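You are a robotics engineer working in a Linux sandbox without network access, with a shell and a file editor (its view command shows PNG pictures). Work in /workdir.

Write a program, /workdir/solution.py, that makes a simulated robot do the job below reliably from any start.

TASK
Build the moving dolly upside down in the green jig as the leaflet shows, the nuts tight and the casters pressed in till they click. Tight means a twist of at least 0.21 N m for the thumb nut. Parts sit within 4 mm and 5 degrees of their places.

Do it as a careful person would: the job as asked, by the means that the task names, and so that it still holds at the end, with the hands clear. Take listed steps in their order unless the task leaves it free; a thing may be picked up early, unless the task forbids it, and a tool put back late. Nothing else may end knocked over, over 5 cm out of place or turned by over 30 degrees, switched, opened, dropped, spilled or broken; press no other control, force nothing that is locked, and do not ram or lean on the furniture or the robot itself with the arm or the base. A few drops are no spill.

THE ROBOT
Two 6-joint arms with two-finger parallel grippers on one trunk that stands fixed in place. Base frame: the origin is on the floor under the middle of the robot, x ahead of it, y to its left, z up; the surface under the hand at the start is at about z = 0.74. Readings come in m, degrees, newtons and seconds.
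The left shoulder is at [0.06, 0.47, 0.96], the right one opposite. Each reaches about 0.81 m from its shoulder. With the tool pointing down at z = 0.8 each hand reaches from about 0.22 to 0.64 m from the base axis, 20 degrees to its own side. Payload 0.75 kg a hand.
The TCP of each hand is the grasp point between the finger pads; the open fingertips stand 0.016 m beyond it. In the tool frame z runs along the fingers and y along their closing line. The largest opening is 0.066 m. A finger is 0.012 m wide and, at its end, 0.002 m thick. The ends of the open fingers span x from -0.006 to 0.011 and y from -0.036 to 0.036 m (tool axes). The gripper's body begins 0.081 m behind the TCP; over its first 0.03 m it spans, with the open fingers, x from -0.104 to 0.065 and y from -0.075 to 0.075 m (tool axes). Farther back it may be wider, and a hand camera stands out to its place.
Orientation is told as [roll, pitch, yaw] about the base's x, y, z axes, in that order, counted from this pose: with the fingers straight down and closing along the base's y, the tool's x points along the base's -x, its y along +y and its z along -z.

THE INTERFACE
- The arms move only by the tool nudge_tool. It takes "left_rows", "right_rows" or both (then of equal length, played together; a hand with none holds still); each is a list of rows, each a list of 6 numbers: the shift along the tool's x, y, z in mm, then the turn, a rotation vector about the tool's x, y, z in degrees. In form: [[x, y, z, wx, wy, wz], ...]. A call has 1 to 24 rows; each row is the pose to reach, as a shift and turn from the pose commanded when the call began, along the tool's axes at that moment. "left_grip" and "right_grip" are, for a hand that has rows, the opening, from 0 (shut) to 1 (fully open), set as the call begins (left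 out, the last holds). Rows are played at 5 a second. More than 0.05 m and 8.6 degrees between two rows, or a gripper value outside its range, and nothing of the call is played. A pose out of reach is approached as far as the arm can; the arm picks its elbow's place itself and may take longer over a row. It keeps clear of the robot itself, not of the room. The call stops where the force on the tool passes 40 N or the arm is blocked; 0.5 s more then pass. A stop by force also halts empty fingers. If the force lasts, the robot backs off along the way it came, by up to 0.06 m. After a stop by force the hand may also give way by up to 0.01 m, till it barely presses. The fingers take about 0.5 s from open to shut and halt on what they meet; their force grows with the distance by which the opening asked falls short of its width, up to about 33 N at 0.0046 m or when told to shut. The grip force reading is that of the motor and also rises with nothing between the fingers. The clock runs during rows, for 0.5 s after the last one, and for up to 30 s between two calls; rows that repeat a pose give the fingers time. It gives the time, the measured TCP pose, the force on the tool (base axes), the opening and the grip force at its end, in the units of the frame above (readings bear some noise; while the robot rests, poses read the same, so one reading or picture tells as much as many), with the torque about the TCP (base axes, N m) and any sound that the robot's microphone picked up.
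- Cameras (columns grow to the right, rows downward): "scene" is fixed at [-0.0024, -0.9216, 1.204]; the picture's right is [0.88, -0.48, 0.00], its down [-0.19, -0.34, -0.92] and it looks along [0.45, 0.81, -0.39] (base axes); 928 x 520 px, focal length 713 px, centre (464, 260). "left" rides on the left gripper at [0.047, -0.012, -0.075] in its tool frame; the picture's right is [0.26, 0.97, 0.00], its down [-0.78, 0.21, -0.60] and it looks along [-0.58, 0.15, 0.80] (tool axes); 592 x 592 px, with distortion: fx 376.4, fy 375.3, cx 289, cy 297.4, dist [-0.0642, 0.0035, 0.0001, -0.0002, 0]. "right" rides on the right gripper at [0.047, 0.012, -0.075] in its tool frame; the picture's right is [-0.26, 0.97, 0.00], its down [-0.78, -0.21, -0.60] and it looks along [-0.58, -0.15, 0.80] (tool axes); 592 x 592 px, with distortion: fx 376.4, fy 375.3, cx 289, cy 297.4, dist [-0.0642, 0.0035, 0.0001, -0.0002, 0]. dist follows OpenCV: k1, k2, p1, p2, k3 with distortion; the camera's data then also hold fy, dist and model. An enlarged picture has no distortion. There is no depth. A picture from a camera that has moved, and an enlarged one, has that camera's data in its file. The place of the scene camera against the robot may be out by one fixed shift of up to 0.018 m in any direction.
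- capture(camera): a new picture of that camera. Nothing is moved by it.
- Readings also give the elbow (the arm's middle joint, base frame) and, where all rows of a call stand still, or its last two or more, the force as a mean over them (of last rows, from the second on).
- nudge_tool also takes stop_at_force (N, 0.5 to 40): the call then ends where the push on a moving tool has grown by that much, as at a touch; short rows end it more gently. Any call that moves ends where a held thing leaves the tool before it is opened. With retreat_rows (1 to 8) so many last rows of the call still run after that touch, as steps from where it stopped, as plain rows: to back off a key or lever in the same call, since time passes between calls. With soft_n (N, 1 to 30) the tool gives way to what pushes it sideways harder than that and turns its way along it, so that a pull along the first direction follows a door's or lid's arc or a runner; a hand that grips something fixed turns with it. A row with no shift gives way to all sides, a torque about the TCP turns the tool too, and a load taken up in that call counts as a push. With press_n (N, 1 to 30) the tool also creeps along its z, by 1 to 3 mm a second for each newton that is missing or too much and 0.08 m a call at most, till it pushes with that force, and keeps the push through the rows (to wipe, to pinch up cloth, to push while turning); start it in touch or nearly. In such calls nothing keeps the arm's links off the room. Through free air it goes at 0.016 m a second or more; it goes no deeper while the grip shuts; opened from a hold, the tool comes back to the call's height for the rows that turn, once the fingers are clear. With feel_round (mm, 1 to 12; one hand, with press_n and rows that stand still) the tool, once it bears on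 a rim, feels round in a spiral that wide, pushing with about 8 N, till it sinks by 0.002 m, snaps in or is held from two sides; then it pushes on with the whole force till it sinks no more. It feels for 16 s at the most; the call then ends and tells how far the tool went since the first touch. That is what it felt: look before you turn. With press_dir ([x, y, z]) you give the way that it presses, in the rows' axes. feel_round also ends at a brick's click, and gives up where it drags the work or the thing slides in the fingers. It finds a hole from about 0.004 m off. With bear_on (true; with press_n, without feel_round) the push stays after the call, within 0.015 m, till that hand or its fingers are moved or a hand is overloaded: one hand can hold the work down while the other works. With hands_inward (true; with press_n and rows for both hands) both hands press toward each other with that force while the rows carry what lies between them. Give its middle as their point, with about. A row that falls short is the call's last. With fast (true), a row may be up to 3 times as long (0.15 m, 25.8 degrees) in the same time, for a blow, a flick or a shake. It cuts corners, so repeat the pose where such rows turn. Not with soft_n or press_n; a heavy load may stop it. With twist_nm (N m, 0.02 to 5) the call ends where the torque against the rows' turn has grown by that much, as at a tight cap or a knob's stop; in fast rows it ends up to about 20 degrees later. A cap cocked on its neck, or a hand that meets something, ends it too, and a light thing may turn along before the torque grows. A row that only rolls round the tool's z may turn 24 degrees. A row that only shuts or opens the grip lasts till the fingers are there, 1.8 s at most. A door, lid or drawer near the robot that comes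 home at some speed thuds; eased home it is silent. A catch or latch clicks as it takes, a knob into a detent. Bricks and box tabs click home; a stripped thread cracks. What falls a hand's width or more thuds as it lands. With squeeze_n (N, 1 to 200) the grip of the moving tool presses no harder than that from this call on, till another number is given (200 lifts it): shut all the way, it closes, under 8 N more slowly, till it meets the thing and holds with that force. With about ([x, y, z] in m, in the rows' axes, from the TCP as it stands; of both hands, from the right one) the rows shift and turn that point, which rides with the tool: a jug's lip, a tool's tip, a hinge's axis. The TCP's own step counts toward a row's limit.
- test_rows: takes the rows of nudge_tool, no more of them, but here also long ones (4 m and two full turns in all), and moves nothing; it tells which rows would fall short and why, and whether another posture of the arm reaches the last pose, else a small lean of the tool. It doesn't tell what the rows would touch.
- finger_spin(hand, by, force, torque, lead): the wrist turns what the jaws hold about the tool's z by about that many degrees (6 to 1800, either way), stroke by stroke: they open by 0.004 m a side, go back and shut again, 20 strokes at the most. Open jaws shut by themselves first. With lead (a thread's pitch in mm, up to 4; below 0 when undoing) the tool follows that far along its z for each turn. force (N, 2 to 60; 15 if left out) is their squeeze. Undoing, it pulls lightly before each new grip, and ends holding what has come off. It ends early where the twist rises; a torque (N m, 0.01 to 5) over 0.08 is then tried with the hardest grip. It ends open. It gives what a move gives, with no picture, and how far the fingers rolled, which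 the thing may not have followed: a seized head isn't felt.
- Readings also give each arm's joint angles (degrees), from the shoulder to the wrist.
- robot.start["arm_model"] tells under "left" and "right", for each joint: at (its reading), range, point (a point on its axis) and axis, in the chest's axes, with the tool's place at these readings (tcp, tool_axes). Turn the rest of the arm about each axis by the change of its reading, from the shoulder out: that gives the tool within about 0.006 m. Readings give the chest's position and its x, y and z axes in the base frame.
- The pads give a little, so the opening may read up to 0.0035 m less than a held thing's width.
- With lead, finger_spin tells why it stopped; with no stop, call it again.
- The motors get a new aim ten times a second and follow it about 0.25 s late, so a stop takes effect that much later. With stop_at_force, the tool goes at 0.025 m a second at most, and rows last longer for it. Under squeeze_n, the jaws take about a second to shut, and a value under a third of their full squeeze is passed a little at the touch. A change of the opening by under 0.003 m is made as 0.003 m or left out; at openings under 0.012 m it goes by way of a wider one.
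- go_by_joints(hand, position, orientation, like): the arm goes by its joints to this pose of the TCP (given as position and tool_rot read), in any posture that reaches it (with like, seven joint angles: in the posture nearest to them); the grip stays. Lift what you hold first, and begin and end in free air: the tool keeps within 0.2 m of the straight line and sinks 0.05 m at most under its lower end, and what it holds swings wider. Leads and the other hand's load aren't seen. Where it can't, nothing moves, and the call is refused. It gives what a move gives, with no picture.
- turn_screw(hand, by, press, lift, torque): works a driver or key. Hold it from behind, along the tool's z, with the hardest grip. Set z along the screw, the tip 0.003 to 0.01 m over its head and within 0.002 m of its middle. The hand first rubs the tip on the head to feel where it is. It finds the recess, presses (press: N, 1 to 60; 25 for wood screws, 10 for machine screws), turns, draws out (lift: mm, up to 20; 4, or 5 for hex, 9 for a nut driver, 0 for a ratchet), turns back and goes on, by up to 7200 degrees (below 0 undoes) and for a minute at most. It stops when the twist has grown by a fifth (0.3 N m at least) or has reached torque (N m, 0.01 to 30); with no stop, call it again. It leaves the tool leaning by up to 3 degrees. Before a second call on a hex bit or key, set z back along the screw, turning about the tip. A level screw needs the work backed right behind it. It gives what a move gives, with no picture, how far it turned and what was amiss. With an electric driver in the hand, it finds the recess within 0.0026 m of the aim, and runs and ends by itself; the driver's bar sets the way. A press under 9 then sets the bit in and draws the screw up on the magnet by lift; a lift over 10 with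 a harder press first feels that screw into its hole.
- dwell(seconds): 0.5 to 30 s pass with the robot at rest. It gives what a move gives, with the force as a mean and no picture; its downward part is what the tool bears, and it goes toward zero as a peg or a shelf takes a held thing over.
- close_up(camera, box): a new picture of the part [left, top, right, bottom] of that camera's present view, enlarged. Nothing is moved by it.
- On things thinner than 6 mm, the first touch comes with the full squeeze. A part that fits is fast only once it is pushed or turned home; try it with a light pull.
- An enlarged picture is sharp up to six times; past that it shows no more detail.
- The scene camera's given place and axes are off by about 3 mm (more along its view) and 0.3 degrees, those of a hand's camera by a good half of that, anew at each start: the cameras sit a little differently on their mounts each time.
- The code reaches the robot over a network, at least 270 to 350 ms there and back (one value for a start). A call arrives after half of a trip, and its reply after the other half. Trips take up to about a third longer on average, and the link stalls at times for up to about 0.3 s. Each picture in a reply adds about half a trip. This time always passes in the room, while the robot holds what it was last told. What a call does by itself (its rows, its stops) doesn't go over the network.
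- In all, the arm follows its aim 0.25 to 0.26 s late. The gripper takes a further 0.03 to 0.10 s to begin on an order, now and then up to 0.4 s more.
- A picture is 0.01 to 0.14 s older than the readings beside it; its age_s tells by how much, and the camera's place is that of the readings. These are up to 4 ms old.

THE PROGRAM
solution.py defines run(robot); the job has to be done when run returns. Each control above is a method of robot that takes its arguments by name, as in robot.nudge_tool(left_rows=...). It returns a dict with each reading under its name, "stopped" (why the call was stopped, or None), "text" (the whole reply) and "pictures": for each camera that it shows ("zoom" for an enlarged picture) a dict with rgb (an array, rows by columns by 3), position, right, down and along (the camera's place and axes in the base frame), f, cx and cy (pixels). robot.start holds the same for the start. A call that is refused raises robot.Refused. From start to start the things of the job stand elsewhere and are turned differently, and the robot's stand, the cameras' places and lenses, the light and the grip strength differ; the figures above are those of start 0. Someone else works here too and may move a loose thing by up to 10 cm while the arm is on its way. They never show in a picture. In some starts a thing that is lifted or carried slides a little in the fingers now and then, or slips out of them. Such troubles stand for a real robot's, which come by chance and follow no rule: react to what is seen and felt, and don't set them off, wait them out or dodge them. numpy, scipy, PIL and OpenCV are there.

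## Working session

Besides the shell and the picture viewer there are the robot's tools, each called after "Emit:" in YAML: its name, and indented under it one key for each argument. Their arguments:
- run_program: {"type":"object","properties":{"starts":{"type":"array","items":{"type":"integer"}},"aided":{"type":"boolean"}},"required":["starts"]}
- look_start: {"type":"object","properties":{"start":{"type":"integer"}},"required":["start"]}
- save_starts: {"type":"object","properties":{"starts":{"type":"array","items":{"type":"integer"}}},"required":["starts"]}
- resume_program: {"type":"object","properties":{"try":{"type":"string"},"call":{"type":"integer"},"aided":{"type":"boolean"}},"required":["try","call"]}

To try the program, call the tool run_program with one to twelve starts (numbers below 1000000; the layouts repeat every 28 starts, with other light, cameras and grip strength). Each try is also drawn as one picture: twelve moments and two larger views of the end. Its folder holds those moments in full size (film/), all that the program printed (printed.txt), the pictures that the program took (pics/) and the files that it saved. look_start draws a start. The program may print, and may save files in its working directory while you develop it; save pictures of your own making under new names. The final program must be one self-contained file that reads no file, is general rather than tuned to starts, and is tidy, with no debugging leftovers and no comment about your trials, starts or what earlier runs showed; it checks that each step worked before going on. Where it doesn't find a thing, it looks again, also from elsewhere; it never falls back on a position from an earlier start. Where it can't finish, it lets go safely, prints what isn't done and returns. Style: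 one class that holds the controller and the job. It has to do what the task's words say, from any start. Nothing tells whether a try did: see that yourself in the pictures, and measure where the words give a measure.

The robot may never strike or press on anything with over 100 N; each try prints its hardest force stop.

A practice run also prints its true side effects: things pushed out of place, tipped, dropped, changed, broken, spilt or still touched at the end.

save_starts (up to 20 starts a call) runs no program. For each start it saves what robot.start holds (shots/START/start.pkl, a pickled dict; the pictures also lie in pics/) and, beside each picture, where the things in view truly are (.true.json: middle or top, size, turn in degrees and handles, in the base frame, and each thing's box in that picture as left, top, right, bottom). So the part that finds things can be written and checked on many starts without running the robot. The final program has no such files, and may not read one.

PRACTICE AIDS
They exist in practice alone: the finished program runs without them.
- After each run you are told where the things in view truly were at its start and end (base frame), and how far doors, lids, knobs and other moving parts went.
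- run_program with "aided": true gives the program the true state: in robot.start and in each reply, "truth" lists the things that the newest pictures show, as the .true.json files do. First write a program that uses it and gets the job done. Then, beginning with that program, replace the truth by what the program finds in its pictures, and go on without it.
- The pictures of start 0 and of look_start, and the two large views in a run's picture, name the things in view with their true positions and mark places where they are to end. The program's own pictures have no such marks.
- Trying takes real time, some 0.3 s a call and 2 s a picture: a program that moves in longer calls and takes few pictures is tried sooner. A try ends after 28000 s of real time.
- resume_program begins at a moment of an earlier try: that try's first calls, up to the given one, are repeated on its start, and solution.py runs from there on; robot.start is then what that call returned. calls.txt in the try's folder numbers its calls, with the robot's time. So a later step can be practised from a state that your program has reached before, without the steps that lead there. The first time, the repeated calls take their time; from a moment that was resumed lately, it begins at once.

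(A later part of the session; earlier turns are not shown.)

```bash
cd /workdir; cat dev/src/d_arm.py
```

```text
# ---------------------------------------------------------------- arms

UPPER_ARM, FOREARM, HAND = np.hypot(60, 300), 300.0, 199.7
CRANK = np.arctan2(60, 300)
TOOL_AXES = np.array([[0.0, 0, 1], [0, 1, 0], [-1, 0, 0]])
LOWEST = rad([-120, -80, 14, -130, 14, -166])
HIGHEST = rad([120, 67, 160, 130, 119, 166])
FRICTION = rad([0.27, 0.75, 0.48, 0.12, 0.1, 0.33])
STIFFNESS = 1000 * np.array([170, 170, 170, 22, 22, 22])


def forward(joints, longer=(0, 0)):
    """The tool's pose from the shoulder."""
    q = np.moveaxis(joints, -1, 0)
    out = (UPPER_ARM + longer[0]) * np.sin(q[1] + CRANK) + (FOREARM + longer[1]) * np.sin(q[1] + q[2])
    up = (UPPER_ARM + longer[0]) * np.cos(q[1] + CRANK) + (FOREARM + longer[1]) * np.cos(q[1] + q[2])
    axes = about(Z, q[0]) @ about(Y, q[1] + q[2] - np.pi / 2) @ about(X, q[3]) @ about(Y, q[4])
    axes = axes @ about(X, q[5]) @ TOOL_AXES
    return pose(np.stack([out * np.cos(q[0]), out * np.sin(q[0]), up], -1) + HAND * axes[..., 2], axes)


def backward(frame, longer=(0, 0)):
    """The joints for a pose from the shoulder, with the elbow up and the wrist bent forward."""
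    wrist = frame[..., :3, 3] - HAND * frame[..., :3, 2]
    upper, fore = UPPER_ARM + longer[0], FOREARM + longer[1]
    span = np.clip(norm(wrist, axis=-1), 20, upper + fore - 0.01)
    bearing = np.arctan2(wrist[..., 1], wrist[..., 0])
    slant = np.arctan2(norm(wrist[..., :2], axis=-1), wrist[..., 2])
    shoulder = slant - np.arccos((upper ** 2 + span ** 2 - fore ** 2) / (2 * upper * span)) - CRANK
    forearm = slant + np.arccos((fore ** 2 + span ** 2 - upper ** 2) / (2 * fore * span))
    rest = about(Y, np.pi / 2 - forearm) @ about(Z, -bearing) @ frame[..., :3, :3] @ TOOL_AXES.T
    return np.stack([bearing, shoulder, forearm - shoulder, np.arctan2(rest[..., 1, 0], -rest[..., 2, 0]),
                     np.arccos(np.clip(rest[..., 0, 0], -1, 1)),
                     np.arctan2(rest[..., 0, 1], rest[..., 0, 2])], -1)


def levers(joints):
    """How strongly the arm's weight pulls on each joint, from -1 to 1."""
    q = np.moveaxis(joints, -1, 0)
    level, slope = np.sin(q[1] + q[2]), -np.cos(q[1] + q[2])
    roll = -level * np.sin(q[3]) * np.sin(q[4])
    pitch = level * np.cos(q[3]) * np.cos(q[4]) - slope * np.sin(q[4])
    return np.stack([0 * level, (np.sin(q[1] + CRANK) + level) / 2, level, roll, pitch, 0 * level], -1)


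def sag(joints):
    return levers(joints) * rad([0, 1.3, 0.6, 0.55, 0.45, 0])


def strain(joints):
    """A cost for postures near the ends of the arm's reach; infinite beyond them."""
    margin = np.minimum(joints - LOWEST, HIGHEST - joints)
    cost = (np.maximum(0, 1 - margin / rad([10, 5, 42, 30, 12, 15])) ** 2 * [1, 1, 12, 2, 2, 1]).sum(-1)
    return np.where((margin > 0).all(-1), cost, np.inf)


# An arm's errors: place and turn of its shoulder, joint offsets, bending under its own weight,
# link lengths, and place and turn of its camera.
ERROR_SPREAD = np.r_[200, 200, 40, rad([0.4, 0.4, 20]), rad([0.01, 1, 1, 3, 3, 3]),
                     rad([0.01, 0.5, 0.5, 0.3, 0.3, 0.01]), 1, 1, 0.6, 0.6, 0.6, rad([0.2, 0.2, 0.2])]


def shoulder_frame(arm, errors):
    return moved(pose(arm.shoulder), errors[:6])


def camera_frame(arm, joints, errors=None):
    errors = arm.errors if errors is None else errors
    true = joints + errors[6:12] + errors[12:18] * levers(joints)
    return shoulder_frame(arm, errors) @ forward(true, errors[18:20]) @ moved(inverse(arm.fingers), errors[20:])


def tool_frame(arm, joints):
    """Where the fingers truly are when the joints read so."""
    return camera_frame(arm, joints) @ arm.fingers


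def joints_for(arm, frame):
    """What the joints read when the fingers truly are at this pose."""
    errors = arm.errors
    flange = inverse(shoulder_frame(arm, errors)) @ frame @ inverse(moved(inverse(arm.fingers), errors[20:]) @ arm.fingers)
    joints = backward(flange, errors[18:20]) - errors[6:12]
    return joints - errors[12:18] * levers(joints)


def pushing(arm, joints, force, point):
    """How far the joints must aim beyond a posture for a point on the tool to push with a force."""
    local = spot(inverse(tool_frame(arm, joints)), point)
    return force @ slopes(lambda q: spot(tool_frame(arm, q), local), joints, [1e-5] * 6) / STIFFNESS


def adjust(arm):
    """Fits the arm's errors to all its sightings of things whose place is known."""
    joints = np.array([s.joints for s in arm.sightings])
    relative = np.array([s.relative for s in arm.sightings])
    wanted = np.array([s.frame for s in arm.sightings])
    scales = np.array([s.scale for s in arm.sightings])

    def misses(errors):
        return (scales @ step_to(camera_frame(arm, joints, errors) @ relative, wanted)[..., None]).ravel()

    for _ in range(5):
        miss, rates = misses(arm.errors), slopes(misses, arm.errors, 1e-4 * ERROR_SPREAD)
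        weight = np.repeat(1 / (1 + (miss.reshape(-1, 6) ** 2).sum(1) / 30), 6)
        weight = np.maximum(weight, 1.0 if _ < 2 else 0.0)
        matrix = rates.T @ (rates * weight[:, None]) + np.diag(ERROR_SPREAD ** -2)
        arm.errors = arm.errors - np.linalg.solve(matrix, rates.T @ (weight * miss) + arm.errors / ERROR_SPREAD ** 2)
    arm.doubt = inverse(matrix)
    return np.sqrt((misses(arm.errors).reshape(-1, 6) ** 2).mean(1))


# ---------------------------------------------------------------- room

GAPS = (0, 1, 2, 4, 6, 9, 14, 20)


def relief(things):
    """The height of the things over each square millimetre of the table, widened by each gap."""
    height = np.zeros(CELLS, np.float32)
    for thing in things:
        for body in thing.form.bodies:
            corners = carry(thing.frame, body.corners)[:, :2] - CORNER
            low = np.clip(np.floor(corners.min(0)), 0, CELLS).astype(int)
            high = np.clip(np.ceil(corners.max(0)) + 1, 0, CELLS).astype(int)
            x, y = np.arange(low[0], high[0])[:, None] + CORNER[0], np.arange(low[1], high[1]) + CORNER[1]
            top = np.full((len(x), len(y)), np.inf, np.float32)
            bottom = -top
            for a, b, c, d in body.planes @ inverse(thing.frame):
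                level = -(a * x + b * y + d - 0.2) / (c if abs(c) > 1e-4 else 1e-4)
                top, bottom = (np.minimum(top, level), bottom) if c > -1e-4 else (top, np.maximum(bottom, level))
            patch = height[low[0]:high[0], low[1]:high[1]]
            patch[:] = np.maximum(patch, np.where(top >= bottom, top, 0))
    layers = [height.astype(np.float16)]
    for widen in np.diff(GAPS):
        height = cv2.dilate(height, cv2.getStructuringElement(cv2.MORPH_ELLIPSE, (2 * widen + 1,) * 2))
        layers.append(height.astype(np.float16))
    return np.stack(layers, -1)


def clearance(room, points):
    """About how far each point is from the relief, up to the widest gap; below zero inside it."""
    cell = np.clip(np.rint(points[..., :2] - CORNER), 0, np.array(CELLS) - 1).astype(int)
    over = points[..., 2:].astype(np.float32) - room[cell[..., 0], cell[..., 1]]
    gaps = np.float32(np.r_[0, GAPS[:-1]])
    distance = np.minimum(np.hypot(gaps, np.maximum(over, 0)).min(-1), GAPS[-1])
    return np.where(over[..., 0] < 0, over[..., 0], distance)


def hand_shape():
    """Points on the shut gripper, the way each moves as it opens, and the extra room each needs."""
    points, ways = [], []
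    for side in (-1, 1):
        blade = finger_blade(side, 0).edges
        fine, coarse = wire(blade, 4), wire(blade, 11)
        points += [fine[fine[:, 2] > -4], coarse[coarse[:, 2] <= -4], wire(finger_root(side, 0).edges, 24)]
        ways += [np.tile(side * Y / 2, (sum(map(len, points[-3:])), 1))]
    for body in (block(64, 152, -112, -81), block(26, 44, -96, -63, (58, 0)), block(84, 66, -165, -108, (-72, 0)),
                 block(56, 56, -235, -112)):
        points.append(np.r_[wire(body.edges, 26), skin(body, 34)[0]])
        ways.append(0 * points[-1])
    points = np.vstack(points)
    return points, np.vstack(ways), np.clip(-points[:, 2] / 20, 0, 4)


HAND_POINTS, HAND_WAYS, HAND_SPARE = hand_shape()


def hand_gap(room, tools, openings):
    """The least clearance of the gripper at each of some poses."""
    openings, gaps = np.broadcast_to(openings, len(tools)), [[]]
    for first in range(0, len(tools), 400):
        points = HAND_POINTS + HAND_WAYS * openings[first:first + 400, None, None]
        gaps.append((clearance(room, carry(tools[first:first + 400], points)) - HAND_SPARE).min(1))
    return np.concatenate(gaps)


def resting_height(room, form, frame):
    """The level on which a shape would rest if it were lowered, or None if it would not lie steady."""
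    points = carry(frame, np.r_[form.points, form.hull])
    cell = np.clip(np.rint(points[:, :2] - CORNER), 0, np.array(CELLS) - 1).astype(int)
    under, around = room[cell[:, 0], cell[:, 1], 0], room[cell[:, 0], cell[:, 1], 5]
    level = float(around.max())
    local = (points - points.mean(0)) @ frame[:3, :3] if form.size > 100 else points - points.mean(0)
    borne = local[under > level - 0.7, :2] / np.abs(local[:, :2]).max(0)
    steady = all((borne * sign > 0.45).all(1).any() for sign in ([1, 1], [1, -1], [-1, 1], [-1, -1]))
    return level if steady and (form.size > 100 or under.min() > level - 0.7) else None


def rests_of(kind):
    """The poses in which a kind can lie at the table's origin."""
    if kind == "caster":
        yaws = about(Z, rad(np.arange(0, 360, 15)))
        return np.concatenate([pose(lift * Z - yaws @ rest @ AXLE, yaws @ rest) for rest, lift in CASTER_RESTS])
    return pose(-FORMS[kind].corners[:, 2].min() * Z, about(Z, rad([0, 90, 0, 90, 30, 60, 120, 150])))


# ---------------------------------------------------------------- grips

TIP = np.array([3.0, 0, 16])
DOWN = np.diag([-1.0, 1, -1])


def grip_set(rows):
    """Grips from rows of (fingertips' middle, tool axes, width, cost, purpose) in a thing's own frame.

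    A grip's purpose is to "fit" the thing, only to "turn" it over, or only to "shift" it as it lies.
    """
    tips, axes, widths, costs, purposes = (np.array(column) for column in zip(*rows))
    return SimpleNamespace(poses=pose(tips, axes) @ pose(-TIP), widths=1.0 * widths, costs=costs, purposes=purposes)


def leaning(lean, roll=0):
    return about(X, rad(roll)) @ about(Y, rad(lean)) @ DOWN


def bar_grips(width, offsets):
    return grip_set([([x, 0, z], leaning(lean, roll), width, (x / 25) ** 2 + (lean / 45) ** 2 + (roll / 7) ** 2 + (z - 7) / 3, "fit")
                     for x in offsets for z in (7, 11) for lean in range(-50, 51, 10) for roll in (-12, -6, 0, 6, 12)])


def disc_grips(width, depth):
    return grip_set([([-2 * np.cos(rad(lean)), 0, 0] + leaning(lean)[:, 2] * depth, leaning(lean), width, (lean / 25) ** 2, "fit")
                     for lean in range(-50, 51, 5)])


def caster_grips():
    """By the faces of the fork, by its edges, by the stem, or by the tread of the wheel."""
    rows = []
    for flip, flare in ((1, 0.36), (-1, 0.21)):
        flipped = np.array([flip, flip, 1])
        rows += [([4, 0, 17], leaning(lean) * flipped, 27, (lean / 30) ** 2 + (flip < 0), "fit" if abs(lean) < 35 else "turn")
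                 for lean in range(-60, 61, 10)]
        for side in (-1, 1):
            lying = np.array([Z, side * X, side * Y]).T
            for lean in (-45, -30, -15, 0, 15, 30, 38, 45, 52):
                axes = leaning(lean)
                tip = [15.8, 0, 8.8] + 14 * axes[:, 2] + (4.8 + 14 * flare) * axes[:, 0] if lean > 10 else [6 - lean / 12, 0, -2]
                rows.append(([1.3, 0, 0] + lying @ tip, about(Y, rad(5.2)) @ lying @ axes * flipped, 35, (lean / 60) ** 2, "turn"))
            for lean, along in ((-40, 9), (-18, 9.5), (3 if flip < 0 else -5, 11)):
                for axes in (lying @ leaning(lean, roll) for roll in (-46, -33, -18, 0, 18, 33, 46)):
                    rows.append((4 * unit(axes[:, 2] * [1, 1, 0]) - along * Z, axes * flipped, 9.2, 2, "turn"))
            rows += [(AXLE - 4 * side * Y, about(Y, rad(22 + yaw)) @ lying @ leaning(lean) * flipped, 50, 2 + (lean / 50) ** 2, "shift")
                     for yaw in (-44, -22, 0, 22, 44) for lean in (-45, -30, 0, 30, 45) if yaw + lean > -40 and (yaw < 40 or lean > -10)]
    return grip_set(rows)


GRIPS = {"slat": bar_grips(40, (-80, -60, -40, -20, 0, 20, 40, 60, 80)), "rail": bar_grips(56, (-50, -30, -15, 0, 15, 30, 50)),
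         "board": bar_grips(50, (-50, -30, -15, 0, 15, 30, 50)), "washer": disc_grips(26, 3), "nut": disc_grips(27.7, 3),
         "caster": caster_grips()}
SYMMETRY = {kind: pose(np.zeros(3), about(Z, np.arange(count) * 2 * np.pi / count))
            for kind, count in (("slat", 2), ("rail", 2), ("board", 2), ("washer", 24), ("nut", 10), ("caster", 1))}


def efforts(arm, room, frames, poses, widths, axial=False, lenient=False):
    """For each frame of a thing and each grip, how awkward it is for an arm; infinite if impossible.

    The hand must also be able to rise from there and, if axial, to draw back along its fingers.
    """
    tools = frames[:, None] @ poses
    slant = np.degrees(np.arccos(np.clip(-tools[..., 2, 2], -1, 1)))
    wrist = spot(tools, (-HAND - 60) * Z) - arm.shoulder - arm.errors[:3]
    likely = (slant < 68 + 10 * lenient) & (np.abs(tools[..., 2, 1]) < 0.75 + 0.1 * lenient)
    likely &= (wrist[..., 0] > 150) | (wrist[..., 2] > 0) | lenient
    cost, limit = np.where(likely, np.maximum(slant - 50, 0) / 5, np.inf), 14 + 16 * lenient
    exits = [] if lenient else [shifted(tools, 45 * Z)] + [tools @ pose(-70 * Z)] * axial
    for weight, there in zip((1, 0.2, 0.2), [tools] + exits):
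        if (cost < limit).any():
            cost[cost < limit] += weight * strain(joints_for(arm, there[cost < limit]))
    likely = cost < limit
    gaps = hand_gap(room, tools[likely], np.broadcast_to(np.minimum(widths + 7, 66), cost.shape)[likely])
    cost[likely] += np.where(gaps > 0.5 - 2.5 * lenient, np.maximum(5 - gaps, 0) ** 2 / 3, np.inf)
    return np.where(likely, cost, np.inf)
```

```bash
cd /workdir; sed -n 1,470p dev/src/e_class.py
```

```text
COUNTS = {"board": 2, "rack": 1, "rail": 2, "slat": 1, "holder": 1, "caster": 4, "nut": 4, "washer": 4}

SEARCH = [(0, 0), (0, 0)] + [(0.65 * np.sqrt(k) * np.cos(2.4 * k), 0.65 * np.sqrt(k) * np.sin(2.4 * k)) for k in range(2, 16)]
PITCH, NOSE, SEATED = 1.25, 5.2, JIG_TOP + BAR + BOARD + 2 + NUT
DROP, SURE = 8.0, 0.42
TOURS = {"right": ((150, 0), (-120, -120), (-110, -340), (50, -380), (220, -400), (220, -250), (60, -230)),
         "left": ((-130, 100), (-90, 250), (110, 250), (110, 430), (-90, 430))}


class Trouble(Exception):
    """A step did not go as planned."""


class Stuck(Trouble):
    """No arm can get at a thing."""


class Builder:
    """Drives both arms and builds the dolly."""

    def __init__(self, robot):
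        self.robot = robot
        self.reading = robot.start
        self.dice = np.random.default_rng(0)
        self.things, self.rooms = [], []
        self.arms = [self.new_arm("right", -1), self.new_arm("left", 1)]
        self.right, self.left = self.arms

    def note(self, *words):
        pass

    # ------------------------------------------------------------ readings and motion

    def new_arm(self, name, side):
        start = self.robot.start
        base = 1000 * (np.array(start["arm_model"][name]["point"][1]) + start["chest position"])
        arm = SimpleNamespace(name=name, side=side, base=base, shoulder=base - [450, 0, 740],
                              errors=np.zeros(len(ERROR_SPREAD)), doubt=np.diag(ERROR_SPREAD ** 2),
                              sightings=[], sent=None, way=np.zeros(6), trim=np.zeros(6), held=None, aim=None,
                              table=np.log([135, 115, 100]))
        arm.mount = inverse(pose(base) @ forward(self.joints(arm))) @ camera_reading(start["pictures"][name])
        arm.fingers = inverse(arm.mount)
        return arm

    def call(self, control, **arguments):
        try:
            reply = getattr(self.robot, control)(**arguments)
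        except self.robot.Refused as refusal:
            raise Trouble(f"{control} was refused: {refusal}") from refusal
        if "left_position" in reply:
            self.reading = reply
        return reply

    def joints(self, arm):
        """The arm's joints, from their own readings and from the finer reading of the tool."""
        coarse = rad(self.reading[arm.name + "_joint angles"])[[0, 1, 3, 4, 5, 6]]
        coarse[[0, 3, 5]] *= -arm.side
        axes = Rotation.from_euler("xyz", self.reading[arm.name + "_tool_rot"], degrees=True).as_matrix()
        tool = pose(1000 * np.array(self.reading[arm.name + "_position"]) - arm.base, axes * [-1, 1, -1])

        def miss(joints):
            return step_to(forward(joints), tool) / np.r_[[0.12] * 3, rad([0.04] * 3)]

        rates = slopes(miss, coarse, [1e-5] * 6)
        return coarse - np.linalg.solve(rates.T @ rates + np.eye(6) / rad(0.15) ** 2, rates.T @ miss(coarse))

    def tool(self, arm):
        return tool_frame(arm, self.joints(arm))

    def opening(self, arm):
        return 1000 * self.reading[arm.name + "_width"]

    def anchor(self, arm):
        """Tells the arm outright to stay where it is, so that its command is known again."""
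        joints = self.joints(arm)
        arm.sent = joints - sag(joints)
        frame, like = forward(arm.sent), np.degrees(arm.sent)
        like[[0, 3, 5]] *= -arm.side
        angles = Rotation.from_matrix(frame[:3, :3] * [-1, 1, -1]).as_euler("xyz", degrees=True)
        self.call("go_by_joints", hand=arm.name, position=((frame[:3, 3] + arm.base) / 1000).tolist(),
                  orientation=angles.tolist(), like=np.insert(like, 2, 0).tolist())

    def send(self, arm, commands, grip=None, **options):
        """Plays joint commands as rows. Returns the last reply."""
        if grip is not None:
            options[arm.name + "_grip"] = float(np.clip(grip / 66, 0, 1))
        rows = []
        for command in commands:
            last = rows[-1] if rows else arm.sent
            step = step_to(forward(command), forward(last))
            parts = int(max(norm(step[:3]) / 46, norm(step[3:]) / rad(24 if options.get("fast") else 8))) + 1
            rows += list(np.linspace(last, command, parts + 1)[1:])
        for first in range(0, len(rows), 24):
            batch = np.array(rows[first:first + 24])
            relative = inverse(forward(arm.sent)) @ forward(batch)
            options[arm.name + "_rows"] = np.c_[relative[:, :3, 3], np.degrees(turn_vector(relative[:, :3, :3]))].tolist()
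            reply = self.call("nudge_tool", **options)
            arm.sent = batch[-1]
            if reply["stopped"] or "out of reach" in reply["text"]:
                self.anchor(arm)
                if "twist_nm" in options and "left the tool" not in reply["text"]:
                    break
                raise Trouble(f"the {arm.name} arm was stopped: {reply['stopped'] or 'out of reach'}")
        return reply

    def play(self, arm, path, grip=None, pause=0, rest=1, lead=0.8, **options):
        """Moves through postures, leading each joint by its sag and friction."""
        commands, extreme = [], self.joints(arm)
        for joints in path:
            change = joints - extreme
            onward = (change * arm.way > 0) | (np.abs(change) > rad(0.05))
            arm.way, extreme = np.where(onward, np.sign(change), arm.way), np.where(onward, joints, extreme)
            commands.append(joints - sag(joints) + lead * FRICTION * arm.way + arm.trim)
        commands, arm.aim = np.clip(commands, LOWEST, HIGHEST + rad(2)), path[-1]
        return self.send(arm, [arm.sent] * pause + list(commands) + [commands[-1]] * rest, grip, **options)

    def glide(self, arm, frame, stride=8.0, grip=None, **options):
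        """Moves the tool along a straight line."""
        start = self.tool(arm)
        step = step_to(frame, start)
        count = int(max(norm(step[:3]), 200 * norm(step[3:])) / stride) + 1
        frames = moved(start, np.arange(1, count + 1)[:, None] / count * step)
        return self.play(arm, joints_for(arm, frames), grip, **options)

    def ramp(self, arm, tool, pivot, opening, up=Z):
        """A way down to a pose on which the hand also swings a little about a point.

        The swing keeps all large joints sliding, so that their friction cannot deflect that point.
        Returns the postures as a function of heights and of a step to the side.
        """
        def frames(swings, heights, aside):
            return moved(moved(pose(pivot), aside), np.concatenate(np.broadcast_arrays(
                heights[:, None] * up, np.clip(heights, 0, 20)[:, None] * swings), -1)) @ pose(-pivot) @ tool

        swings = rad(0.22) * circle(1, 0, sides=12)
        start, end = (frames(swings, np.array([height]), np.zeros(6)) for height in (18.0, 0.0))
        change = np.abs(joints_for(arm, start) - joints_for(arm, end))[:, :3] / rad([0.9, 1.8, 1.8])
        cost = strain(joints_for(arm, start)) / 4 - 3 * np.minimum(change, 1.3).min(1) - np.minimum(hand_gap(self.room(), start, opening), 4)
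        return lambda heights, aside=np.zeros(6): joints_for(arm, frames(swings[cost.argmin()], np.array(heights, float), aside))

    def follow(self, arm, path, gain=0.8, **options):
        """Plays a path that ends in free air and learns how far the arm falls short."""
        self.play(arm, path, **options)
        self.note("follow", step_to(self.tool(arm), tool_frame(arm, path[-1])))
        arm.trim = arm.trim + gain * (path[-1] - self.joints(arm))

    def room(self, *without):
        """The relief of all that stands on the table."""
        things = [thing for thing in self.things if not any(thing is other for other in without + tuple(arm.held for arm in self.arms))]
        key = [(id(thing), thing.frame.tobytes()) for thing in things]
        self.rooms = [entry for entry in self.rooms if entry[0] != key][-1:] + [
            next((entry for entry in self.rooms if entry[0] == key), None) or (key, relief(things))]
        return self.rooms[-1][1]

    def gaps(self, arm, tools, opening):
        """The clearance of the hand, and of what it holds, at each pose."""
        room = self.room()
        gaps = hand_gap(room, tools, opening)
        if arm.held:
            gaps = np.minimum(gaps, clearance(room, carry(tools @ arm.inside, arm.held.form.hull)).min(1))
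        return gaps

    def go(self, arm, goal, grip=None):
        """Moves to a posture by a way that clears the room."""
        start, opening = self.joints(arm), max(grip or 0, self.opening(arm))
        count = int(np.abs(goal - start).max() / rad(2)) + 3
        line = tool_frame(arm, np.linspace(start, goal, count))
        points = HAND_POINTS + opening * HAND_WAYS
        if arm.held:
            points = np.r_[points, carry(arm.inside, arm.held.form.hull)]
        lowest = carry(line, points)[..., 2].min(1)
        inward = unit((arm.shoulder + arm.errors[:3] - line[:, :3, 3]) * [1, 1, 0])
        bulge = np.sin(np.linspace(0, np.pi, count))[:, None].clip(0) ** 0.5 * inward
        wanted = min(15, self.gaps(arm, line[[0, -1]], opening).min() - 1)
        best = -np.inf, None
        for floor, pull in ((0, 0), (45, 0), (75, 0), (75, 60), (105, 0), (105, 70), (145, 0), (145, 70), (145, 140), (210, 120)):
            high = shifted(line, np.maximum(floor - lowest, 0)[:, None] * Z + pull * bulge)
            way = np.r_[[start], np.clip(joints_for(arm, high), LOWEST, HIGHEST), [goal]]
            fine = self.paced(arm, way, 7)
            gaps = self.gaps(arm, tool_frame(arm, fine), opening)
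            spare = (gaps - np.minimum(15, wanted + 2 * np.minimum(np.arange(len(fine)), np.arange(len(fine))[::-1]))).min()
            if spare > best[0] + 1:
                best = spare, way, gaps.min()
            if spare >= 0:
                break
        if best[2] < min(wanted, 2):
            raise Trouble(f"the {arm.name} arm has no clear way")
        arm.trim = np.zeros(6)
        self.play(arm, self.paced(arm, best[1], 28 if arm.held else 38), grip)

    @staticmethod
    def paced(arm, way, stride):
        """Postures along a way, a row apart, starting and ending gently."""
        frames = tool_frame(arm, way)
        steps = step_to(frames[1:], frames[:-1])
        effort = np.maximum(norm(steps[:, :3], axis=1), 290 * norm(steps[:, 3:], axis=1))
        effort = np.maximum(effort, 200 * np.abs(np.diff(way, axis=0)).max(1)) + 1e-6
        done = np.r_[0, np.cumsum(effort)]
        speed = np.ones(int(done[-1] / stride) + 2)
        speed[[0, -1]] = 0.5
        marks = np.cumsum(speed) / speed.sum() * done[-1]
        return np.stack([np.interp(marks, done, column) for column in way.T], 1)

    # ------------------------------------------------------------ looking

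    def look(self, arm):
        picture = self.call("capture", camera=arm.name)["pictures"][arm.name]
        view = develop(picture)
        view.joints, view.opening, view.arm = self.joints(arm), self.opening(arm), arm.name
        self.mount_view(arm, view)
        colour = table_colour(view)
        view.table = arm.table = arm.table if colour is None else colour
        return view

    def mount_view(self, arm, view):
        """Gives a view its place and masks the fingers and the leaflet."""
        bodies = [part(side, view.opening) for part in (finger_blade, finger_root) for side in (-1, 1)]
        margin = 3 if arm.sightings else 14
        view.blind = view.outside | silhouette(seen_from(view, inverse(arm.fingers)), [b.corners for b in bodies], margin)
        view.frame = camera_frame(arm, view.joints)
        view.backdrop = silhouette(view, [carry(thing.frame, thing.form.corners) for thing in self.all("leaflet")], 0)

    def vantage(self, arm, target, distance, along=-Z, roll=None):
        """A posture, clear of everything, from which the camera shows the target between the fingertips and the top."""
        count, along = 2000, unit(np.asarray(along, float))
        sight = unit(along + 0.5 * self.dice.standard_normal((count, 3)) * self.dice.random((count, 1)))
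        farther = 1 + 0.6 * self.dice.random(count) ** 3
        axes = about(sight, self.dice.uniform(-np.pi, np.pi, count)) @ swing(unit(np.array([0, -0.33, 1])), sight)
        tools = pose(target - distance * farther[:, None] * sight, axes) @ arm.fingers
        joints = joints_for(arm, tools)
        cost = strain(joints) + 12 * (1 - sight @ along) + 5 * farther + 0.3 * np.abs(joints - self.joints(arm)).max(1)
        if roll is not None:
            cost += 2 * (joints[:, 5] - roll) ** 2
        for group in np.array_split(np.argsort(cost), 10):
            good = group[(self.gaps(arm, tools[group], 66) > 15) & (cost[group] < 40)]
            if len(good):
                return joints[good[0]]
        raise Trouble(f"the {arm.name} arm cannot get a view")

    def view_of(self, arm, target, distance, along=-Z, roll=None):
        self.go(arm, self.vantage(arm, np.asarray(target, float), distance, along, roll), None if arm.held else 66)
        return self.look(arm)

    def park(self, arm):
        rest = rad([10 * arm.side, -35, 125, 0, 85, 0])
        if np.abs(self.joints(arm) - rest).max() > rad(5):
            self.go(arm, rest)

    def use(self, arm):
        """Gets the other arm out of the way."""
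        self.park(self.left if arm is self.right else self.right)

    def sight_jig(self, arm, view):
        """Finds the jig in a view and corrects the arm's errors by it. Returns whether it did."""
        def apparent(errors):
            return step_to(view.frame @ inverse(camera_frame(arm, view.joints, errors)), np.eye(4))

        rates = slopes(apparent, arm.errors, 1e-4 * ERROR_SPREAD)
        spread = rates @ arm.doubt @ rates.T + loose(1.5, 1.5, 0.2, 0.2)
        frame = np.eye(4)
        if np.trace(spread[:3, :3]) > 30:
            frame = search(JIG, frame, [view], spread, colour_maps(JIG, [view]), rounds=14, count=240)
        found = fit(JIG, frame, [view], spread, prior=np.eye(4), reaches=(14, 9, 5, 3), slack=0)
        self.note("jig", found.quality, found.count, step_to(frame, np.eye(4)), step_to(found.frame, np.eye(4)))
        if found.quality < 0.45 or found.count < 150:
            return False
        noise = inverse(found.information / 3 + 1e-3 * inverse(spread)) + loose(0.3, 0.3, 0.05, 0.05)
        arm.sightings.append(SimpleNamespace(joints=view.joints, relative=inverse(view.frame) @ found.frame,
                                             frame=np.eye(4), scale=np.linalg.cholesky(inverse(noise)).T))
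        self.note("adjust", adjust(arm))
        return True

    def sight_fingers(self, arm, views):
        """Finds where the fingers are from the camera: they alone stay dark in all views."""
        blades = shape([finger_blade(side, views[0].opening) for side in (-1, 1)], 20)
        blades.edges = blades.edges[blades.edges[:, [2, 5]].max(1) > 0]
        view = seen_from(views[0], arm.mount)
        view.tone, view.blind = np.minimum(np.max([v.tone for v in views], 0), 175), view.outside
        found = fit(blades, np.eye(4), [view], loose(2, 2, 0.1, 0.1), reaches=(28, 16, 8, 4), slack=0)
        self.note("fingers", found.quality, found.frame)
        arm.fingers = inverse(arm.mount) @ found.frame
        adjust(arm)

    def calibrate(self, arm):
        """Looks at the jig from many postures to learn the arm's errors. Returns the views."""
        self.use(arm)
        views = []
        for x, y, distance, lean, roll in ((0, 20, 400, (0.3, 0), 0), (0, 0, 330, (0.1, 0.3), 50), (0, 40, 260, (0.5, 0.3), -60),
                                           (-30, 80, 240, (0.3, -0.3), -130), (0, 0, 300, (0, 0), 140), (40, 60, 220, (0.1, 0.5), 90),
                                           (-40, 60, 230, (0.7, 0.7), 0), (0, -60, 260, (-0.2, 0.6), -100)):
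            along = [lean[0], -arm.side * lean[1], -1]
            views.append(self.view_of(arm, [x, y * arm.side, 0], distance, along, rad(roll) * arm.side))
            self.sight_jig(arm, views[-1])
        if len(arm.sightings) < 5:
            raise Trouble(f"the {arm.name} camera does not find the jig")
        self.sight_fingers(arm, views)
        for view in views:
            self.mount_view(arm, view)
        return views

    # ------------------------------------------------------------ finding things

    def add(self, kind, frame, form=None):
        self.things.append(SimpleNamespace(kind=kind, form=form or FORMS[kind], frame=frame, home=None, score=1.0))
        return self.things[-1]

    def all(self, kind):
        return [thing for thing in self.things if thing.kind == kind]

    def forget(self, thing):
        self.things = [other for other in self.things if other is not thing]

    def visible(self, *without):
        """The things that can hide others."""
        return [thing for thing in self.things if thing.kind in FORMS and thing.kind != "leaflet"
                and not any(thing is other for other in without)]

    def known(self, *without):
        return self.visible(*without) + self.all("leaflet")

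    def survey(self):
        """Calibrates both arms and finds everything on the table."""
        unknown = self.add("unknown", np.eye(4), shape([block(720, 1200, 0, 75, (70, 0)), solid(
            [[x, y, z] for y in (-300, 300) for x, z in ((190, 0), (335, 290), (460, 290), (460, 0))])], 200))
        self.add("neighbour", np.eye(4), shape([block(800, 120, 0, 90, (70, 600)), block(800, 60, 0, 200, (70, 640))], 200))
        self.add("jig", np.eye(4)).home = np.eye(4)
        for arm in self.arms:
            self.anchor(arm)
        views = self.calibrate(self.right)
        self.add("pedestal", pose(self.right.shoulder + self.right.errors[:3]), shape([block(220, 2000, -300, -35)], 200))
        views.append(self.view_of(self.right, [280, -40, 90], 400, [1, 0.2, -0.8]))
        views += self.tour(self.right, 320)
        between = pose(self.left.base - self.right.base)
        self.left.errors[:6] = step_to(shoulder_frame(self.right, self.right.errors) @ between, pose(self.left.shoulder))
        self.left.doubt[:6, :6] = loose(20, 15, 0.5, 2)
        views += self.calibrate(self.left)[:4] + self.tour(self.left, 340)
        self.forget(unknown)
        leaflet = find_leaflet(views)
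        self.note("leaflet", leaflet.frame, leaflet.quality)
        self.add("leaflet", leaflet.frame)
        for view in views:
            self.mount_view(self.left if view.arm == "left" else self.right, view)
        self.table = table_top(views) & (self.room(*self.visible())[::PLAN_STEP, ::PLAN_STEP, 0] <= 0)
        self.area = cv2.dilate(np.uint8(self.table), np.ones((7, 7), np.uint8)) > 0
        for kind, count in COUNTS.items():
            for found in sightings(kind, views, self.area, (0,), self.known(), count)[:count]:
                if found.score > 0.25:
                    self.add(kind, found.frame).score = found.score
                    self.note(kind, found.frame, found.score)
        for rack in self.all("rack"):
            rack.home = rack.frame

    def tour(self, arm, distance):
        """Views of an arm's side of the table."""
        self.use(arm)
        return [self.view_of(arm, [x, y, 0], distance) for x, y in TOURS[arm.name]]

    def views_around(self, centre, distance, spread):
        """Three views of a place, by the arm on its side of the table."""
        arm = self.left if centre[1] > 110 else self.right
        self.use(arm)
        views = []
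        for k in range(3):
            way = about(Z, 2.1 * k + self.dice.uniform(0, 0.7)) @ X
            target = np.clip(centre + spread * way, [-170, -440, 0], [300, 450, 50])
            views.append(self.view_of(arm, target, distance, 0.35 * way - Z, rad(80 * k - 80)))
        return views

    def near(self, thing, views):
        """The best match of a thing near its pose; a nut or an upright caster may have turned any way."""
        spread = loose(2, 2, 4, 10) if thing.form.size < 100 else loose(4, 2, 2, 2)
        guesses, found = thing.frame @ (TWISTS if thing.kind == "nut" else np.eye(4)[None]), SimpleNamespace(score=0.0)
        if thing.kind == "caster":
            guesses = thing.frame @ SYMMETRY["washer"] if thing.frame[2, 2] > 0.9 else guesses
            found = self.refit(thing, best_views(views, thing.form, thing.frame, 3) or views[:1], spread)
            found.score = found.quality
        if found.score < 0.5:
            found = max(found, match(thing.form, [guesses], views, spread, self.visible(thing)), key=lambda found: found.score)
        self.note("near", thing.kind, found.score, getattr(found, "frame", None))
        return found

    def locate(self, kind, lost=None):
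        """Looks for a thing of a kind: where it was lost, then farther and farther from there."""
        rings = ((280, 40, 130), (320, 130, 260)) if FORMS[kind].size > 100 else ((180, 15, 110), (240, 90, 220))
        views, best = [], SimpleNamespace(score=0.0)
        for distance, spread, radius in (rings if lost else ()) + ((280, None, None), (230, None, None)):
            if spread:
                views += self.views_around(lost.frame[:3, 3], distance, spread)
                area = self.area & (norm(PLAN - lost.frame[:2, 3], axis=2) < radius)
                best = max(best, self.near(lost, views), key=lambda found: found.score)
            else:
                views, area = views + self.tour(self.right, distance) + self.tour(self.left, distance), self.area
            for place in self.mouths() if kind == "caster" and best.score < 0.5 else ():
                guesses = pose(place + Z) @ SYMMETRY["washer"]
                if area[cell_of(place)] and possible(FORMS[kind], guesses[0], np.zeros(3), self.visible(lost)):
                    best = max(best, match(FORMS[kind], [guesses], views, loose(1, 2, 3, 10), self.visible(lost)), key=lambda found: found.score)
            for levels, askew in (((0,), False), ((5, JIG_TOP, 25, 35, 51), True)):
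                if best.score < 0.5:
                    best = max([best] + sightings(kind, views, area, levels, self.known(lost), 1, askew), key=lambda found: found.score)
                    self.note("locate", kind, best.score, getattr(best, "frame", None))
            if best.score > SURE:
                return best
        raise Trouble(f"a {kind} is not to be found")

    def relocate(self, thing):
        """Finds a thing again, keeping the hands above wherever it may have got to."""
        height = np.clip(top_of(thing), 50, 120)
        doubt = self.add("unknown", pose(thing.frame[:3, 3] * [1, 1, 0]), shape([lathe([(100, 0), (100, height)])], 200))
        try:
            found = self.locate(thing.kind, thing)
            thing.frame, thing.score = found.frame, found.score
        finally:
            self.forget(doubt)

    def loose_things(self):
        return [thing for thing in self.things if thing.kind in GRIPS and thing.home is None]

    def spare(self, kind, seat):
        """A loose thing of a kind, near a seat and well seen; it is looked for afresh if none is known."""
        known = [thing for thing in self.loose_things() if thing.kind == kind]
        if known:
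            return min(known, key=lambda thing: norm(thing.frame[:3, 3] - seat[:3, 3]) + 1000 * (thing.score < SURE))
        return self.add(kind, self.locate(kind).frame)

    def refit(self, thing, views, spread, reaches=(9, 5, 3)):
        """Fits a thing to some views near where it is thought to be."""
        near = [other for other in self.visible(thing) if touching(other, thing.frame[:3, 3], thing.form.size + 80)]
        found = refine(thing, views, spread, near, reaches=reaches, slack=0.7 * (len(views) > 1))
        self.note("refit", thing.kind, found.quality, found.count, found.frame, step_to(found.frame, thing.frame))
        return found

    # ------------------------------------------------------------ handling

    def choose(self, thing, goals, fitting, toll):
        """The next move of a thing towards its goals, each stop on the way costing a toll.

        Returns the arm, the tool's pose on the thing, the grip's width and where the move may end.
        """
        grips, turns, room = GRIPS[thing.kind], SYMMETRY[thing.kind], self.room(thing)
        count, own = len(grips.costs), np.tile(grips.costs, 2)

        def table(frames, options=np.arange(2 * count)):
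            turned, columns = (frames[:, None] @ turns).reshape(-1, 4, 4), []
            for k, arm in enumerate(self.arms):
                mine = options[options // count == k] % count
                columns.append(efforts(arm, room, turned, grips.poses[mine], grips.widths[mine], thing.kind == "caster"))
                columns[-1][np.ix_(np.abs(turned[:, 2, 1]) < 0.9, grips.purposes[mine] == "shift")] = np.inf
            return np.hstack(columns).reshape(len(frames), len(turns), -1)

        first = table(thing.frame[None])[0] + own
        last = 2 * table(goals).min((0, 1)) + own + np.where(fitting & np.tile(grips.purposes != "fit", 2), np.inf, 0)
        rest = last.copy()
        if (first + last).min() > toll + 2:
            few = np.union1d(*(np.argsort(cost)[:60 if thing.form.size > 100 else None] for cost in (first.min(0), last)))
            stops = np.r_[self.holes(thing), self.parking(thing, 120000 // len(few) // len(turns))]
            between = table(stops, few).min(1) if len(stops) else np.full((1, len(few)), np.inf)
            for _ in range(3):
                via = between + toll + (between + own[few] + rest[few]).min(1, keepdims=True)
                rest[few] = np.minimum(last[few], via.min(0))
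        self.note("plans", (first + last).min(), (first + rest).min())
        if not np.isfinite((first + rest).min()):
            raise Stuck(f"no arm can take the {thing.kind} where it has to go")
        way, option = np.unravel_index((first + rest).argmin(), first.shape)
        if rest[option] < last[option]:
            goals = stops[via[:, np.searchsorted(few, option)] < rest[option] + 0.5]
        return self.arms[option // count], turns[way] @ grips.poses[option % count], grips.widths[option % count], goals

    def parking(self, thing, count):
        """Some poses in which a thing can be laid down for a while."""
        room, frames = self.room(thing), []
```

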